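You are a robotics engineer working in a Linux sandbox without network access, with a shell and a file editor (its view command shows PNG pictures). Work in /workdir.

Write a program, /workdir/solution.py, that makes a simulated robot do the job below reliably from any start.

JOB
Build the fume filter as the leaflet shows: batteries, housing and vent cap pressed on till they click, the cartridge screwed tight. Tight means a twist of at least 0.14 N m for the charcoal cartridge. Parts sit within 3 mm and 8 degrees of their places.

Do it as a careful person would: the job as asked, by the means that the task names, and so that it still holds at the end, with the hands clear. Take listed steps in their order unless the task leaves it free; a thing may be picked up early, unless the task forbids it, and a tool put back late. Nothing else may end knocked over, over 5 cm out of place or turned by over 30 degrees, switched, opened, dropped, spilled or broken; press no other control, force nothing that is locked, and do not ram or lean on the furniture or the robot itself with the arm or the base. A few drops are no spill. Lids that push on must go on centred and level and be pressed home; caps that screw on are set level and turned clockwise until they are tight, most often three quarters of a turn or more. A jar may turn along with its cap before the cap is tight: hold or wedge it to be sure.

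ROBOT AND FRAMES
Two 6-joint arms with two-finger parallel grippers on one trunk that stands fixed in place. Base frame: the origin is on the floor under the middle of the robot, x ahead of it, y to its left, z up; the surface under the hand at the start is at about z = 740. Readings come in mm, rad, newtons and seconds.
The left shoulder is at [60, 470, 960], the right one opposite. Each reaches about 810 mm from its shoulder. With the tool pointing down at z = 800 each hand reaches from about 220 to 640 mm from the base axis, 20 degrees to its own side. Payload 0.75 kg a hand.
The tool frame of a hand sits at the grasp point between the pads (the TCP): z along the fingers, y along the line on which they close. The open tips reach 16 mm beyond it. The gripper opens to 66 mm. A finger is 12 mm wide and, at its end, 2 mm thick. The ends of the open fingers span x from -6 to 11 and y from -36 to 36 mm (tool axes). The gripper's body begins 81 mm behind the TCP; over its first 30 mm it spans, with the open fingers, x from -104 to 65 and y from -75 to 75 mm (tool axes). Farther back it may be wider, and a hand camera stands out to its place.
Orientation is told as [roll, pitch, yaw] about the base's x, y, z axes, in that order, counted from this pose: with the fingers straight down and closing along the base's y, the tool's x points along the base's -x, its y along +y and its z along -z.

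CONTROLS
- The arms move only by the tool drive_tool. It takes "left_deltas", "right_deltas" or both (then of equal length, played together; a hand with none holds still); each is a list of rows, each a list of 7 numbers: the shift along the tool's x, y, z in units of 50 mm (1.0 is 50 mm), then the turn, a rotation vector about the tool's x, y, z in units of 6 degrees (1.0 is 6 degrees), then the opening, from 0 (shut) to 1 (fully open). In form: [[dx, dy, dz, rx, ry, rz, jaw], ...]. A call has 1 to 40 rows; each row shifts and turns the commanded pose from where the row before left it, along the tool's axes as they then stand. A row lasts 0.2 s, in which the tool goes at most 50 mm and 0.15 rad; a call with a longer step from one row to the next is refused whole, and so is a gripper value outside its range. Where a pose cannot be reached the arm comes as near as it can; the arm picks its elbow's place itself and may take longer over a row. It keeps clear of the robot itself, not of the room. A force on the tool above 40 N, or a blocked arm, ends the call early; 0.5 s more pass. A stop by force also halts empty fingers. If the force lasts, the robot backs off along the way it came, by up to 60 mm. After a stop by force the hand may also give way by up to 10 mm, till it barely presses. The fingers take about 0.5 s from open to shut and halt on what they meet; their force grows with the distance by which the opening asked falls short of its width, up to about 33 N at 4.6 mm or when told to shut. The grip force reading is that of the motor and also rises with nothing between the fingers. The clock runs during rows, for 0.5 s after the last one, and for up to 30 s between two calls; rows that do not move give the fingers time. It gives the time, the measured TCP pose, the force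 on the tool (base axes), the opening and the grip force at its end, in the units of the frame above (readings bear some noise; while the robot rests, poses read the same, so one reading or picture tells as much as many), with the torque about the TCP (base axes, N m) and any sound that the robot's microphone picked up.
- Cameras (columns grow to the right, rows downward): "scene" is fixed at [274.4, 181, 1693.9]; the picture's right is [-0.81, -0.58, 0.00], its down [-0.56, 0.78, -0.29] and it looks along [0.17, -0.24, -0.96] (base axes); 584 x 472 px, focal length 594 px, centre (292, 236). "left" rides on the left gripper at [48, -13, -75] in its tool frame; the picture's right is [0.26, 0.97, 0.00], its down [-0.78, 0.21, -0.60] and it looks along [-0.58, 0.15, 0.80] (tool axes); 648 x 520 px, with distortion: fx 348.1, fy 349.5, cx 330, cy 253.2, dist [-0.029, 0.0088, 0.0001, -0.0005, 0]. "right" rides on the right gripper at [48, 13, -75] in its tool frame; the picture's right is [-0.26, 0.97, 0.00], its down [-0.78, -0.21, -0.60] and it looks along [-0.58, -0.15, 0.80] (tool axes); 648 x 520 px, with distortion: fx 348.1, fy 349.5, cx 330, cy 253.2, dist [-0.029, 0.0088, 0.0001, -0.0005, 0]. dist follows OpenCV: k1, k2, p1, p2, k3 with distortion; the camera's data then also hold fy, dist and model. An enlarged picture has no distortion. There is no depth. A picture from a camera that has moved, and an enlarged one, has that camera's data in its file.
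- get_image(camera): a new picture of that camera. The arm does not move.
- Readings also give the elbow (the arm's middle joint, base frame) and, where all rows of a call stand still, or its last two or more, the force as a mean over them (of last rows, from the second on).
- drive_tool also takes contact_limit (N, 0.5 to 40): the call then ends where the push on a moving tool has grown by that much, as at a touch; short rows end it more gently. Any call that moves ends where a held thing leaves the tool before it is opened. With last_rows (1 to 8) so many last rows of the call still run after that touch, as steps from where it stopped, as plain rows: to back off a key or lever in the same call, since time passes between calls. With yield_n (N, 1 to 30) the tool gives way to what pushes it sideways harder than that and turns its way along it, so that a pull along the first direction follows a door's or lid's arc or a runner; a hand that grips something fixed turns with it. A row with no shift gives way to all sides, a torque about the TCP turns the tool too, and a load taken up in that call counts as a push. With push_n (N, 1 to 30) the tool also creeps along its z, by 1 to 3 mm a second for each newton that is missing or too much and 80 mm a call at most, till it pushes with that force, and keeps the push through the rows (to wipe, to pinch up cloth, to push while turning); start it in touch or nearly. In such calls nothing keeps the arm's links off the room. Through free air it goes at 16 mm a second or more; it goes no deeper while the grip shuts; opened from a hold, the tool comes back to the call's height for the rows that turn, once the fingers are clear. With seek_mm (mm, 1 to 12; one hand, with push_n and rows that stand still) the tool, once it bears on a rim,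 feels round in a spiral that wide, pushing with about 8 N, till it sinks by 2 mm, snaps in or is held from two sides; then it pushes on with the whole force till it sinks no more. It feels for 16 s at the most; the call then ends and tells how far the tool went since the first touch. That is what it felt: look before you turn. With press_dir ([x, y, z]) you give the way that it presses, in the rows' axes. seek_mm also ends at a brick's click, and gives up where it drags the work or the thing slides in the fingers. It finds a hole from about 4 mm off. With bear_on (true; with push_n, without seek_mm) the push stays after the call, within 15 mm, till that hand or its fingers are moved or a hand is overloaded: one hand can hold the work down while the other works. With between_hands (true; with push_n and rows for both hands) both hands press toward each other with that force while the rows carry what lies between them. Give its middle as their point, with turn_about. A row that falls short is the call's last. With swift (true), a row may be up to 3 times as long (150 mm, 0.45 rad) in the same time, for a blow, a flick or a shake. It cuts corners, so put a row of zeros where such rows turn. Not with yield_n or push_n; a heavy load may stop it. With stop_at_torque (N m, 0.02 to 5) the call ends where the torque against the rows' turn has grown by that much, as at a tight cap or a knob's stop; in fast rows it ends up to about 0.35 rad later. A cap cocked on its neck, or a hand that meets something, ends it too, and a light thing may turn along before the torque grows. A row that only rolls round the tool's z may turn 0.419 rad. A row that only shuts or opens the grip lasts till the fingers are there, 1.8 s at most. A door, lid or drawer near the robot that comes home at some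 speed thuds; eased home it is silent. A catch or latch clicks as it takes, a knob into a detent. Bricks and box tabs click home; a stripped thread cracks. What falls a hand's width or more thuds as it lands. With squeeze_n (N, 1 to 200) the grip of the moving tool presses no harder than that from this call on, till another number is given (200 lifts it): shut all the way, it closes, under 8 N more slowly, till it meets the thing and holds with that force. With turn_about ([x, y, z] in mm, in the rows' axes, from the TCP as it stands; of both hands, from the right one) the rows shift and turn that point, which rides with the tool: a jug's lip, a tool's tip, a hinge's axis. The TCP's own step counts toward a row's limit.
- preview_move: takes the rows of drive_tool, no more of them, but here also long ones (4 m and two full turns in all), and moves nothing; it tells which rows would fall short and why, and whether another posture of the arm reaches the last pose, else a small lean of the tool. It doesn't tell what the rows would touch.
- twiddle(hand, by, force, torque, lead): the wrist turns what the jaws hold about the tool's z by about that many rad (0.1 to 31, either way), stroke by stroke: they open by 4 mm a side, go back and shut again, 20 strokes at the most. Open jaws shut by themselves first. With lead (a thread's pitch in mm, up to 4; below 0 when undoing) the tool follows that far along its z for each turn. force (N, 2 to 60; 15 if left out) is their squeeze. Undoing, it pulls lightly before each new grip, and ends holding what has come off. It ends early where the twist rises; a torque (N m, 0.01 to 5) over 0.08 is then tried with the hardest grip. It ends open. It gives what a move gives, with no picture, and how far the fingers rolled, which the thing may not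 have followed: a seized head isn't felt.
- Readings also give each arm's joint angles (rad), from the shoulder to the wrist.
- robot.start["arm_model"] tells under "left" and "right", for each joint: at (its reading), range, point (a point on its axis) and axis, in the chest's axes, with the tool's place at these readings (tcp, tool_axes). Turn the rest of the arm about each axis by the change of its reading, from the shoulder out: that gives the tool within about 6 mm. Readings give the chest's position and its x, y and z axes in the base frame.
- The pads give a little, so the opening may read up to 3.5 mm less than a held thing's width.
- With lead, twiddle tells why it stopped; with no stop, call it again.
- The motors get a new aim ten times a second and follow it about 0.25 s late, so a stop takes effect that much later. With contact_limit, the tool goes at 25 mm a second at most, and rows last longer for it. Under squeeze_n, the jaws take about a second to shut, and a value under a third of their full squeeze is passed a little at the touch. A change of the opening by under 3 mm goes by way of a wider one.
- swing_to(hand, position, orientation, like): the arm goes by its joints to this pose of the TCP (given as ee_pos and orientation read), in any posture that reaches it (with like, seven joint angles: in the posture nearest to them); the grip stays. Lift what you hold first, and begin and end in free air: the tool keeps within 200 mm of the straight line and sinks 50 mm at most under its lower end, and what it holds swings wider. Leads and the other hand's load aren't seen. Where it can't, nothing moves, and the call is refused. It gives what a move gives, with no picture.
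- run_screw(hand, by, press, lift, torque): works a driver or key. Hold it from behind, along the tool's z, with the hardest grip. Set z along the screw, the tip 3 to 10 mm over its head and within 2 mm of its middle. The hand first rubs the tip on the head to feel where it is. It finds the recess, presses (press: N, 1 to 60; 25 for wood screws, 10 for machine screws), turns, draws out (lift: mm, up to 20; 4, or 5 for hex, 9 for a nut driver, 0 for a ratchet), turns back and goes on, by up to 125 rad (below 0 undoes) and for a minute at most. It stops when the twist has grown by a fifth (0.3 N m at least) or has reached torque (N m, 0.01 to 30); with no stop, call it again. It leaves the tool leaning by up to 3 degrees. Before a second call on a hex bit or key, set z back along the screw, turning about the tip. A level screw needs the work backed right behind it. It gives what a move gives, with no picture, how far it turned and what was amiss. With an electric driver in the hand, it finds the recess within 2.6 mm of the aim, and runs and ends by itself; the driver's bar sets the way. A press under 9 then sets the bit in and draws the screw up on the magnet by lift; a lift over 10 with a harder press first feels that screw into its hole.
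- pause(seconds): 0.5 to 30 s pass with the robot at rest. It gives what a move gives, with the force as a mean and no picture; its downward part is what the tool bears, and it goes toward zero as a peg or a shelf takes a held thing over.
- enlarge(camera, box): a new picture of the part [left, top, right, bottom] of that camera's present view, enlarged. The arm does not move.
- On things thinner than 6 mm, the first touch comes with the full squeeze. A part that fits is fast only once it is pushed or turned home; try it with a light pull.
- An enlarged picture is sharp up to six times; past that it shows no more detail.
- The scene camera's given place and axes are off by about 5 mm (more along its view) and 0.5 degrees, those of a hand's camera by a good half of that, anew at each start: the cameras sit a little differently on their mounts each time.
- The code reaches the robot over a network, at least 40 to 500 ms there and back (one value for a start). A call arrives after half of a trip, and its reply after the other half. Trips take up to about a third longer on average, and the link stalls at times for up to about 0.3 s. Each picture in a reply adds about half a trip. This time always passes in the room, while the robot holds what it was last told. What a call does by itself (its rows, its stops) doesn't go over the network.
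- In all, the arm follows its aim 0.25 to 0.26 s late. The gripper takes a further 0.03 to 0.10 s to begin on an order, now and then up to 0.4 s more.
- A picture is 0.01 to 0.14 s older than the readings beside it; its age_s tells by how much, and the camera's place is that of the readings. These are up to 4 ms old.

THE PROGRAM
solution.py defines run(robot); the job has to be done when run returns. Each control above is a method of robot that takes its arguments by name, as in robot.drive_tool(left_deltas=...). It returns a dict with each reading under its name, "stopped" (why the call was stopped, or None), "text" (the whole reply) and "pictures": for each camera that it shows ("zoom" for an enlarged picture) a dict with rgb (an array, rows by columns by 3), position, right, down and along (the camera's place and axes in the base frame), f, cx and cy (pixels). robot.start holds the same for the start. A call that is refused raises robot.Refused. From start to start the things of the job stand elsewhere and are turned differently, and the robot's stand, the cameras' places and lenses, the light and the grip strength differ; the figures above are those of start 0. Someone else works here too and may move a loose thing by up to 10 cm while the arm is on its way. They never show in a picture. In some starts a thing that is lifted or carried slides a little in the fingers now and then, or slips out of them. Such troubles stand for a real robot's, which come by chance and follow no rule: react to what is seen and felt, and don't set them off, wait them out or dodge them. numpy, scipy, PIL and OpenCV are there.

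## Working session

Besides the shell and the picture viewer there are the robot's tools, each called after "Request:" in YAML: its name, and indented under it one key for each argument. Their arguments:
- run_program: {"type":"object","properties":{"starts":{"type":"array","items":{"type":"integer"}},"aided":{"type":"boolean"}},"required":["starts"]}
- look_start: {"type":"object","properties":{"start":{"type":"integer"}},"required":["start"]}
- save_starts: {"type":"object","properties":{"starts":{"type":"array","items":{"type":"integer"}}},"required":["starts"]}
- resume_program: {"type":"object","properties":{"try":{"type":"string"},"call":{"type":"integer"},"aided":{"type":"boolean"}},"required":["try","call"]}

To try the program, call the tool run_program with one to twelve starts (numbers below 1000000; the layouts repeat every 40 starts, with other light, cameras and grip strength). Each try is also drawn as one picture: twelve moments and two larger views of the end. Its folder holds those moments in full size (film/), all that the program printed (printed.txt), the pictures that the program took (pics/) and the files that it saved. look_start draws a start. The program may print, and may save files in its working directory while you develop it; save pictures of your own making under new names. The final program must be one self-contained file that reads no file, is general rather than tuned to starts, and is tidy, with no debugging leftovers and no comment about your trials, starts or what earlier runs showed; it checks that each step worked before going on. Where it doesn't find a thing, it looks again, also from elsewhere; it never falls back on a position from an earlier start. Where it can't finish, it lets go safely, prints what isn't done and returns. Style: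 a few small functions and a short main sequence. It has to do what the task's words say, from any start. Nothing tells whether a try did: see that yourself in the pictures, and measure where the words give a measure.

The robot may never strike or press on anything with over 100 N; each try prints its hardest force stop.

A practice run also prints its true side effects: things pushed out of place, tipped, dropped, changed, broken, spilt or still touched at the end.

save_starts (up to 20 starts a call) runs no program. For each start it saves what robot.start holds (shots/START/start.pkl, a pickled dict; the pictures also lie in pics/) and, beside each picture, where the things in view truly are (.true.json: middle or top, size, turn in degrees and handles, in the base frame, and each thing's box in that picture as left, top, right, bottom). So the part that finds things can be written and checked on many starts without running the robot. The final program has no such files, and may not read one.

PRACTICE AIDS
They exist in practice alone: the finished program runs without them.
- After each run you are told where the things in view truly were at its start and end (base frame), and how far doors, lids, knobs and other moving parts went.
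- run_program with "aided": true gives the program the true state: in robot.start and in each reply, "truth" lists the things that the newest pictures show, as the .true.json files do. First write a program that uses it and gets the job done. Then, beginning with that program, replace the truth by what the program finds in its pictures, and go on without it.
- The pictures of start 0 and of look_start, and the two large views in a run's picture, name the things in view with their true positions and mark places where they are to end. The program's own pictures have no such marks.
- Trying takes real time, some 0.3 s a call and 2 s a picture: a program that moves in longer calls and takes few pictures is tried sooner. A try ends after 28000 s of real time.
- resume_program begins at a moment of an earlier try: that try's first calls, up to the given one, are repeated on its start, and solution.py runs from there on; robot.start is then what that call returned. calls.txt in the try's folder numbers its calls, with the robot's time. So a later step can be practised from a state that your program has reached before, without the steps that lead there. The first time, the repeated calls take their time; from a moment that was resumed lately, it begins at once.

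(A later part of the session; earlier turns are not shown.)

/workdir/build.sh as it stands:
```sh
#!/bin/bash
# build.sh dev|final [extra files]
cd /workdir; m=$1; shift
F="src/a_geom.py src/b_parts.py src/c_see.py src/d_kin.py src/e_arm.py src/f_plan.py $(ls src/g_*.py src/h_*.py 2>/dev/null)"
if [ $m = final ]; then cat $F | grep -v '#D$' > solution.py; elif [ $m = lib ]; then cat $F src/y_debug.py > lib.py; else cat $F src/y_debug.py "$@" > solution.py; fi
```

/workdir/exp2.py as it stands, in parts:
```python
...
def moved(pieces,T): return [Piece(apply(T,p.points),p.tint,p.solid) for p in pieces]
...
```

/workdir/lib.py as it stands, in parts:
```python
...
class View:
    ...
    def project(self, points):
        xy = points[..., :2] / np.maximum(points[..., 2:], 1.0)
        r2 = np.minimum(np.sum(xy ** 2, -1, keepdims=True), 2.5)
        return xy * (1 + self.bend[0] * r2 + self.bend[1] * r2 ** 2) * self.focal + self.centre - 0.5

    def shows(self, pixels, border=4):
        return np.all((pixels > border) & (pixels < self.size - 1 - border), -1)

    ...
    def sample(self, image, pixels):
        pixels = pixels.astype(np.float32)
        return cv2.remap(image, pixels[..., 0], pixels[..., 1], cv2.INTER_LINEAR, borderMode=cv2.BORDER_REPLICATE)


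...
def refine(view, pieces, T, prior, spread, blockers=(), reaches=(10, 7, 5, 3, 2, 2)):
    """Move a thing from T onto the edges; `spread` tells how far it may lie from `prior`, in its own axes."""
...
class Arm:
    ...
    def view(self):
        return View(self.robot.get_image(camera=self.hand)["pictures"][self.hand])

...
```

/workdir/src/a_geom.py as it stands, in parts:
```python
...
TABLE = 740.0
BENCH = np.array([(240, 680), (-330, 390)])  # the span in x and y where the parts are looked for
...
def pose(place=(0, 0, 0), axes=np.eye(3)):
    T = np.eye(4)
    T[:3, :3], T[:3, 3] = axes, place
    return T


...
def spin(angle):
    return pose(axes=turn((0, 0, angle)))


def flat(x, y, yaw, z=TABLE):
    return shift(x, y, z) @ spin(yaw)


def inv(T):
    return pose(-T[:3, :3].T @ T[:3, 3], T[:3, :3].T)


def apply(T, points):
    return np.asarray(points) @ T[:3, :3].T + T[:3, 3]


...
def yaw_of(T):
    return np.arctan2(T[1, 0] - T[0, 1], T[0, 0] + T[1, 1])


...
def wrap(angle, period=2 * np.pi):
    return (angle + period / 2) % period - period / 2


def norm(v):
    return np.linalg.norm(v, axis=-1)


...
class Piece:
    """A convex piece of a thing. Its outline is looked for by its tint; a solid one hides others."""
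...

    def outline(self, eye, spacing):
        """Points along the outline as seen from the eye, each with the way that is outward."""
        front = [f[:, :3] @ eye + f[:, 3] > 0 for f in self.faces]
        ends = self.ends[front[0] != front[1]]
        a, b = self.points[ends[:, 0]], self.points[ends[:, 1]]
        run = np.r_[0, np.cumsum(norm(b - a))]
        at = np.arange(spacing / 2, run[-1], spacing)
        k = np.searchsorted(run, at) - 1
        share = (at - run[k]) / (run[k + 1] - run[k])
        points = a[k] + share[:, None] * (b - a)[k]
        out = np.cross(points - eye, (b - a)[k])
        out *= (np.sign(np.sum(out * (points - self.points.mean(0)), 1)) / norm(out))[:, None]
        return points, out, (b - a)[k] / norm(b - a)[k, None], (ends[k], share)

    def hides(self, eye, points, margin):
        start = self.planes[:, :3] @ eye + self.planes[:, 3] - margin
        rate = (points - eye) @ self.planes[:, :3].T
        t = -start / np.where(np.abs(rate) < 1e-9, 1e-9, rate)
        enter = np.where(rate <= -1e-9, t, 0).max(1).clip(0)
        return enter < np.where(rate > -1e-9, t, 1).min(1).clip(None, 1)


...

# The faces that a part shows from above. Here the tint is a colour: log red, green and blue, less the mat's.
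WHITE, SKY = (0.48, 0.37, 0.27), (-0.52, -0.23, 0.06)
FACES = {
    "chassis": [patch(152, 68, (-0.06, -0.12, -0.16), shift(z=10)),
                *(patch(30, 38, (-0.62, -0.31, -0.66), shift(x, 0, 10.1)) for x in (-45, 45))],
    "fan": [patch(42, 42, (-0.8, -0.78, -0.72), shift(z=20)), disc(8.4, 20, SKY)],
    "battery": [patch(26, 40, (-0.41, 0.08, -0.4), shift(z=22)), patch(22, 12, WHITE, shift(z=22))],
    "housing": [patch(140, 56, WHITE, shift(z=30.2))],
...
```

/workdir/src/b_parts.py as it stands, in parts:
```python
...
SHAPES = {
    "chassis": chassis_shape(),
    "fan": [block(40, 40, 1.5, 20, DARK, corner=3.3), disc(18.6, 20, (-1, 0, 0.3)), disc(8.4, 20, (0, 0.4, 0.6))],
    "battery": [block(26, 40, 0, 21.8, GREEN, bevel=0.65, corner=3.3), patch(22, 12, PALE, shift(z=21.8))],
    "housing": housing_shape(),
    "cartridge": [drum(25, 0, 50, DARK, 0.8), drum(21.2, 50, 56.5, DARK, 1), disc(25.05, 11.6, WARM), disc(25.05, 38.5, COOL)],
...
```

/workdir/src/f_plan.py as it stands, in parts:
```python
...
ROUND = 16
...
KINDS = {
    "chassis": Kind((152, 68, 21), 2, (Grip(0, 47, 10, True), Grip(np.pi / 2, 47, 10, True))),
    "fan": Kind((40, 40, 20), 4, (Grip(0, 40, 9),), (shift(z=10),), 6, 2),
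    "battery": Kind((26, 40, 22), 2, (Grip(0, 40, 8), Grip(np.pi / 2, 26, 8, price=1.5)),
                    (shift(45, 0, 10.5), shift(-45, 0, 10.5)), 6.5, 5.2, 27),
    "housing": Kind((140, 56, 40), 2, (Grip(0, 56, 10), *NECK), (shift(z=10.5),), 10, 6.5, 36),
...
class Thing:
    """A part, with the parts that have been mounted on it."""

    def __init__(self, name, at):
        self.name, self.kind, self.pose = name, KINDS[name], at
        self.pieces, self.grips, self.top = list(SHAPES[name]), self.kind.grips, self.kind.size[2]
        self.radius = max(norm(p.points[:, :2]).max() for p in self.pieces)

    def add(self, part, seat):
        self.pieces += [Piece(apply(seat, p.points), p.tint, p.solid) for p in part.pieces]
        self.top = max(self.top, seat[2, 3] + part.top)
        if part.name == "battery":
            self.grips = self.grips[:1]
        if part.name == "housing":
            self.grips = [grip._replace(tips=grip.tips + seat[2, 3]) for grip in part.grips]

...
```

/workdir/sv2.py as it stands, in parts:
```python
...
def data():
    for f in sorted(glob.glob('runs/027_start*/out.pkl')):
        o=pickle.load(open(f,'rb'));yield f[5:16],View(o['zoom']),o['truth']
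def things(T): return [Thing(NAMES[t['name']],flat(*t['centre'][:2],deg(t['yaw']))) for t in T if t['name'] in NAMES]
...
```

```bash
cd /workdir && python3 - <<'E'
p='src/a_geom.py';s=open(p).read()
k=s.index("\n# The faces that a part shows")
open(p,'w').write(s[:k])
b=open('src/b_parts.py').read()
open('src/b_parts.py','w').write(b.rstrip()+"\n"+s[k:])
p='src/f_plan.py';s=open(p).read()
s=s.replace('''    def __init__(self, name, at):
        self.name, self.kind, self.pose = name, KINDS[name], at
        self.pieces, self.grips, self.top = list(SHAPES[name]), self.kind.grips, self.kind.size[2]
''','''    def __init__(self, name, at=None):
        self.name, self.kind, self.pose = name, KINDS[name], at
        self.pieces, self.faces, self.grips, self.top = SHAPES[name], FACES[name], self.kind.grips, self.kind.size[2]
''').replace('''        self.pieces += [Piece(apply(seat, p.points), p.tint, p.solid) for p in part.pieces]
''','''        self.pieces = self.pieces + [piece.moved(seat) for piece in part.pieces]
        self.faces = self.faces + [face.moved(seat) for face in part.faces]
''')
open(p,'w').write(s)
p='src/a_geom.py';s=open(p).read()
s=s.replace('''    def outline(self, eye, spacing):''','''    def moved(self, T):
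        return Piece(apply(T, self.points), self.tint, self.solid)

    def outline(self, eye, spacing):''')
open(p,'w').write(s)
E
cat > src/g_survey.py <<'E'


# ---------------------------------------------------------------- finding the parts in a picture of the whole bench

CELL, BORDER = 2.5, 40
CHART = np.stack(np.meshgrid(*(np.arange(low - CELL * BORDER, high + CELL * BORDER, CELL) for low, high in BENCH), indexing="ij"), -1)
INNER = np.s_[BORDER:-BORDER, BORDER:-BORDER]


class Chart:
    """A view redrawn as from straight above, with its colours told against the mat's."""

    def __init__(self, view):
        self.view, self.plain = view, 0.0
        middle = norm(CHART - (420, 20)) < 140
        self.plain = np.nanmedian(self.colours(0)[middle], 0)
        mask = cv2.morphologyEx(np.uint8(self.likeness(np.zeros(3), 0) > 0.5), cv2.MORPH_OPEN, np.ones((5, 5)))
        labels = cv2.connectedComponents(mask)[1]
        self.mat = np.percentile(CHART[labels == np.bincount(labels[middle & (mask > 0)], minlength=1).argmax()], (0.3, 99.7), 0)

    def colours(self, height):
        pixels = self.view.project(apply(inv(self.view.pose), np.dstack([CHART, np.full(CHART.shape[:2], TABLE + height)])))
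        return np.where(self.view.shows(pixels, 0)[..., None], np.log(self.view.sample(self.view.smooth, pixels) + 15) - self.plain, np.nan)

    def likeness(self, colour, height):
        off = self.colours(height) - colour
        light = off.mean(-1)
        hue = norm(off - light[..., None]) / (0.06 + 0.2 * norm(colour - colour.mean()))
        return np.nan_to_num(1 / (1 + (light / 0.3) ** 2 + hue ** 2)).astype(np.float32)

    def marks(self, thing):
        """For each face that shows: where the chart has its colour, and points just inside and just outside its edge."""
        above = np.array([0, 0, 1e4])
        for face in thing.faces:
            edge, out = face.outline(above, max(4, np.ptp(face.points) / 14))[:2]
            shown = ~np.any([p.hides(above, edge - 3 * out + (0, 0, 7), 0) for p in thing.pieces if p.solid], 0)
            if shown.mean() > 0.3:
                yield self.likeness(face.tint, face.points[0, 2]), (edge - 3 * out)[shown], (edge + 4 * out)[shown]

    def candidates(self, thing):
        """The likeliest poses of a thing, each with a score."""
        marks, (rows, columns) = list(self.marks(thing)), CHART[INNER].shape[:2]
        sides = thing.kind.sides if thing.name != "chassis" else 1
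        yaws = [0.0] if sides == ROUND else np.arange(0, 2 * np.pi / sides, 4 / thing.radius)
        scores = np.zeros((len(yaws), rows, columns), np.float32)
        for (score, yaw), (likeness, *rings) in itertools.product(zip(scores, yaws), marks):
            for points, sign in zip(rings, (1, -1)):
                cells = np.rint(apply(spin(yaw), points)[:, :2] / CELL).astype(int) + BORDER
                score += sum(likeness[i:i + rows, j:j + columns] for i, j in cells) * (sign / len(cells) / len(marks))
        places = CHART[INNER]
        best = scores.max(0) - np.minimum(norm(places - places.clip(*self.mat)) / 200, 0.3)
        for _ in range(5):
            i, j = np.unravel_index(best.argmax(), best.shape)
            yield best[i, j], flat(*places[i, j], yaws[scores[:, i, j].argmax()])
            best[norm(places - places[i, j]) < 25] = -1

    def fitted(self, thing):
        """The candidates, moved onto the picture's edges and scored by those too."""
        for score, at in self.candidates(thing):
            guess = inv(self.view.pose) @ at
            T, edges = refine(self.view, thing.pieces, guess, guess, [4, 4, 0.5, 0.01, 0.01, 0.2], reaches=(4, 3, 2, 2))
            at = self.view.pose @ T
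            yield score, edges, flat(*at[:2, 3], yaw_of(at))
E
./build.sh lib; cat > sv3.py <<'E'
from sv2 import *
for n,v,T in data():
    t0=time.time();c=Chart(v);print(n,c.mat.ravel(),end=' ')
    th=things(T)
    for name in KINDS:
        R=list(c.fitted(Thing(name)));s=''
        true=[t for t in th if t.name==name]
        ok=[min(norm(t.pose[:2,3]-at[:2,3]) for t in true)<20 for _,_,at in R]
        good=[r for r,o in zip(R,ok) if o];bad=[r for r,o in zip(R,ok) if not o and min(norm(t.pose[:2,3]-r[2][:2,3]) for t in th)>30]
        print(name[:4],*['%.2f/%.2f(%.0f)'%(r[0],r[1],np.degrees(min(abs(wrap(yaw_of(r[2])-yaw_of(t.pose),2*np.pi/t.kind.sides)) for t in true))*(KINDS[name].sides<16)) for r in good[:len(true)]],'|',*['%.2f/%.2f'%r[:2] for r in bad[:1]],end='  ')
    print('%.1fs'%(time.time()-t0))
E
python3 sv3.py
```

```text
027_start40 [ 245.  -272.5  597.5  220. ] chas 0.54/0.82(1) | 0.29/0.24  fan 0.45/0.98(3) | 0.05/0.19  batt 0.57/1.00(0) 0.50/0.95(2) | 0.19/0.15  hous 0.58/0.51(0) | 0.36/0.23  cart 0.76/0.85(0) | 0.17/0.43  dust 0.80/0.75(0) | 0.03/0.25  vent 0.78/0.80(0) | 0.07/0.22  1.2s
027_start41 [ 250.  -167.5  610.   330. ] chas 0.57/0.90(0) | 0.29/0.21  fan 0.45/0.99(1) | 0.05/0.14  batt 0.70/0.93(0) 0.66/0.93(0) | 0.21/0.16  hous 0.74/0.55(0) | 0.37/0.19  cart 0.69/0.77(0) | 0.11/0.11  dust 0.73/0.76(0) | 0.03/0.20  vent 0.75/0.81(0) | 0.08/0.21  1.3s
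027_start42 [ 247.5 -270.   605.   230. ] chas 0.60/0.86(0) | 0.30/0.22  fan 0.43/0.62(44) | 0.05/0.15  batt 0.62/0.93(2) 0.53/0.93(2) | 0.19/0.15  hous 0.66/0.49(0) | 0.31/0.16  cart 0.74/0.76(0) | 0.14/0.09  dust 0.78/0.83(0) | 0.02/0.39  vent 0.63/0.79(0) | 0.08/0.19  1.2s
027_start43 [ 252.5 -260.   610.   235. ] chas 0.63/0.85(0) | 0.30/0.22  fan 0.45/0.63(34) | 0.06/0.15  batt 0.70/0.89(0) 0.68/0.93(1) | 0.22/0.15  hous 0.85/0.50(0) | 0.48/0.25  cart 0.74/0.85(0) | 0.17/0.22  dust 0.82/0.73(0) | 0.02/0.15  vent 0.64/0.81(0) |  1.2s
027_start44 [ 237.5 -215.   592.5  282.5] chas 0.62/0.86(1) | 0.32/0.27  fan 0.42/0.65(38) | 0.06/0.24  batt 0.62/0.92(0) 0.61/0.95(1) | 0.19/0.13  hous 0.70/0.58(0) | 0.44/0.30  cart 0.77/0.82(0) | 0.14/0.36  dust 0.77/0.62(0) | 0.05/0.13  vent 0.63/0.76(0) | 0.08/0.18  1.2s
027_start45 [ 245.  -162.5  602.5  335. ] chas 0.61/0.87(0) | 0.31/0.23  fan 0.42/0.73(39) | 0.07/0.29  batt 0.54/0.97(1) 0.52/0.95(0) | 0.22/0.16  hous 0.58/0.65(0) | 0.31/0.23  cart 0.61/0.93(0) | 0.15/0.27  dust 0.84/0.84(0) | 0.02/0.08  vent 0.73/0.74(0) | 0.09/0.28  1.1s
027_start46 [ 260.  -217.5  617.5  280. ] chas 0.45/0.94(0) | 0.25/0.25  fan 0.52/0.95(0) | 0.06/0.04  batt 0.63/0.95(1) 0.55/0.95(1) | 0.21/0.13  hous 0.73/0.48(0) | 0.47/0.30  cart 0.62/0.75(0) | 0.09/0.04  dust 0.76/0.83(0) | 0.02/0.18  vent 0.61/0.71(0) | 0.05/0.18  1.2s
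027_start47 [ 302.5 -315.   657.5  180. ] chas 0.57/0.83(0) | 0.28/0.22  fan 0.47/0.98(1) | 0.07/0.26  batt 0.61/0.94(0) 0.49/0.92(1) | 0.22/0.16  hous 0.75/0.49(0) | 0.36/0.21  cart 0.68/0.90(0) | 0.14/0.09  dust 0.67/0.97(0) | 0.02/0.18  vent 0.76/0.66(0) | 0.06/0.13  1.2s
027_start48 [ 245.  -275.   602.5  222.5] chas 0.60/0.88(0) | 0.31/0.23  fan 0.44/0.68(43) | 0.06/0.11  batt 0.70/0.98(1) 0.65/0.98(1) | 0.21/0.13  hous 0.74/0.57(0) | 0.42/0.23  cart 0.77/0.86(0) | 0.10/0.04  dust 0.86/0.86(0) | 0.03/0.30  vent 0.53/0.90(0) | 0.07/0.22  1.1s
027_start49 [ 252.5 -262.5  605.   227.5] chas 0.52/0.82(0) | 0.27/0.28  fan 0.44/0.97(3) | 0.05/0.16  batt 0.64/0.97(1) 0.60/0.96(0) | 0.21/0.16  hous 0.77/0.61(0) | 0.34/0.16  cart 0.59/0.86(0) | 0.14/0.19  dust 0.73/0.94(0) | 0.02/0.20  vent 0.75/0.63(0) |  1.1s
```

```bash
cd /workdir && grep -h "heard" runs/*/printed.txt | grep -o "heard[^']*" | sort | uniq -c | sort -rn | head -20; grep -h ">>" runs/*/printed.txt | grep -v heard | cut -c1-220 | sed 's/[0-9.]\+//g' | sort | uniq -c | sort -rn | head -20; grep -A2 -h "DOWN" runs/01[01]*/printed.txt runs/018*/printed.txt | grep -E "DOWN|look" | cut -c1-130
```

```text
     20 heard: snap
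      6 heard: pop
      3       >>  right ['fingers rolled: ', 'strokes: ']
      2       >>  left ['left hand out of reach, approached as far as the arm can: row  (row : joint  at its end ( is at the shoulder); short by  mm and  rad)']
      1       >>  right ['stopped in row  (right hand): the held thing left the tool; the commanded pose is now the measured one']
      1       >>  right ['right hand out of reach, approached as far as the arm can: row  (row : the arm is stretched; short by  mm and  rad)']
      1       >>  left ['stopped in row  (left hand): the held thing left the tool; the commanded pose is now the measured one']
    DOWN fan [0.1 -0.1 0.5 | 0.0 -0.0 0.1] [0.7, -0.7, 7.7] 
    DOWN battery [0.6 -1.0 4.2 | -0.2 -0.2 0.0] [-0.3, -0.8, 5.3] 
    DOWN battery [0.5 -0.1 3.4 | 0.2 -0.1 0.1] [-5.6, -10.3, 7.3] 
    DOWN battery [-0.3 -0.3 4.7 | -0.1 0.2 -0.0] [-3.3, -6.5, 8.6] 
    DOWN battery [0.9 -3.7 7.4 | -0.9 -0.4 -0.3] [-4.2, -5.0, 9.2] 
    DOWN battery [0.0 -0.4 3.9 | -0.0 -0.2 -0.0] [-6.0, -5.5, 7.3] 
    DOWN housing [0.7 0.6 1.2 | 0.1 -0.1 -0.3] [-3.8, 6.5, 6.1] 
    DOWN cartridge [0.7 -0.0 6.6 | -0.2 -0.2 0.0] [2.7, 2.9, 16.5] 
    DOWN fan [0.3 0.2 -0.1 | 0.0 0.0 0.1] [-7.7, 5.7, 4.4] 
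    DOWN battery [1.1 -0.0 2.8 | 0.1 -0.2 -0.1] [-8.2, 10.6, 7.8] 
    DOWN battery [1.9 -0.8 4.2 | 0.1 -0.4 -0.3] [-13.6, 14.9, 7.8] 
    DOWN battery [1.4 -0.8 3.1 | -0.0 -0.1 -0.1] [-13.3, 13.2, 8.6] 
    DOWN dust filter [0.6 0.1 3.2 | -0.1 -0.1 -0.1] [-1.4, 1.5, 5.0] 
    DOWN dust filter [0.4 -0.0 2.1 | 0.0 -0.0 0.4] [1.2, -1.2, 2.1] 
    DOWN vent cap [1.0 -0.4 0.4 | -0.2 -0.3 -0.2] [2.0, 0.9, 9.7] 
```

```bash
cd /workdir && grep -E "look cart|held cart|sight|off|0\.[0-9][0-9] 0\.[0-9][0-9] 0" runs/026*/printed.txt | cut -c1-200; cat plantest.py; ls runs
```

```text
0.00 0.01 0.05 0.01 0.06 0.04 0.05 -0.01 0.00 0.06 -0.00 5.8
  #1      held cartridge 0.59 change [-0.1 -0.0 0.0 | 0.0 -0.4 -0.8] width 49.3
  #2      sight chassis 0.74 moved [-0.3 -1.5 0.0 | 0.0 0.0 0.0] slack [0.0 0.0 -2.9 | -1.3 1.0 -2.5]
    look cartridge [-0.3 0.4 3.2 | 1.0 -0.1 -172.3] [4.5, 5.7, -2.3]
off [-1.7  0.4 45.4]
0.00 0.01 0.04 0.09 0.05 0.01 0.05 0.05 0.09 0.09 0.13 0.05 0.02 0.01 0.04 0.03 0.05 0.03 0.04 0.05 4.8
  #3      held cartridge 0.78 change [-1.3 0.1 -0.5 | 0.0 -0.8 0.7] width 49.4
  #4      sight chassis 0.71 moved [0.7 -0.4 0.0 | 0.0 0.0 0.0] slack [0.0 0.0 -2.6 | -1.2 1.1 -2.3]
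    look cartridge [-0.1 -0.0 2.0 | -0.0 -0.2 -166.5] [-3.0, -4.3, -3.0]
off [-0.6  0.2 42.7]
0.00 0.06 0.02 0.04 0.05 0.04 0.06 0.06 0.04 0.05 0.01 0.05 0.07 0.05 0.07 0.08 0.16 0.24 0.20 0.20 0.26 0.28 0.30 0.13 0.11 0.20 6.2
  #5      held cartridge 0.81 change [3.1 -0.0 -1.7 | 0.1 -0.5 0.6] width 49.4
  #6      sight chassis 0.77 moved [-1.5 1.9 0.0 | 0.0 0.0 0.0] slack [0.0 -0.0 -2.8 | -1.2 1.1 0.4]
    look cartridge [-0.1 0.2 -0.5 | 0.3 -0.1 -166.0] [0.9, 2.5, 0.0]
0.00 0.26 0.23 0.25 0.21 0.25 0.23 0.22 0.25 0.20 0.23 0.28 14.1
import sys,json,pickle,time
from lib import *
class R: pass
def load(s):
    r=R();r.start=pickle.load(open(f'shots/{s}/start.pkl','rb'));T={}
    for c in ('scene','left','right'):
        for t in json.load(open(f'shots/{s}/pics/000_{c}.true.json'))['things']:
            if t['name'] in NAMES: T[(t['name'],tuple(t['centre']))]=Thing(NAMES[t['name']],flat(*t['centre'][:2],deg(t['yaw'])))
    return r,list(T.values())
def sim(s):
    r,things=load(s);arms=[Arm(r,h) for h in HANDS];ch=[t for t in things if t.name=='chassis'][0];loose=[t for t in things if t is not ch];o=[];t0=time.time()
    for name in list(KINDS)[1:]:
        if name in('fan','cartridge'):
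            a=awkwardness(arms,ch,['fan','battery','housing'] if name=='fan' else [name]);o.append('A%.1f'%a)
            if a>(3 if name=='fan' else 1.2):
                g=better_place(arms,ch,loose);o.append('MOVE '+desc(g)+(' ->%d,%d'%tuple(g.end[:2,3]) if g.arm else ''))
                if g.arm: ch.pose=g.end
        for seat in KINDS[name].seats:
            for k in range(3):
                (c,g,direct),t=min(((route(arms,t,ch.pose@seat,[u for u in loose if u is not t],ch),t) for t in loose if t.name==name),key=lambda r:r[0][0])
                o.append((name[:3] if k==0 else '+')+' '+desc(g))
                if direct: break
                t.pose=g.end
            loose.remove(t);ch.add(t,seat)
    return '%d %s %.1fs'%(s,' '.join(o),time.time()-t0)
if __name__=='__main__':
    from multiprocessing import Pool
    for l in Pool(4).imap(sim,range(int(sys.argv[1]) if len(sys.argv)>1 else 20)): print(l,flush=True)
002_start0
003_start0
004_start0
005_start0
005_start4
005_start5
006_start5
007_start1
007_start5
008_start14
009_start1
009_start13
009_start9
010_start1
010_start13
011_start13
011_start3
012_start13
013_start13
014_start13
015_start13
016_start13
017_start13
018_start13
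019_start13
020_start13
021_start13
022_start13
023_start13
024_start13
025_start13
026_start13
027_start40
027_start41
027_start42
027_start43
027_start44
027_start45
027_start46
027_start47
027_start48
027_start49
```

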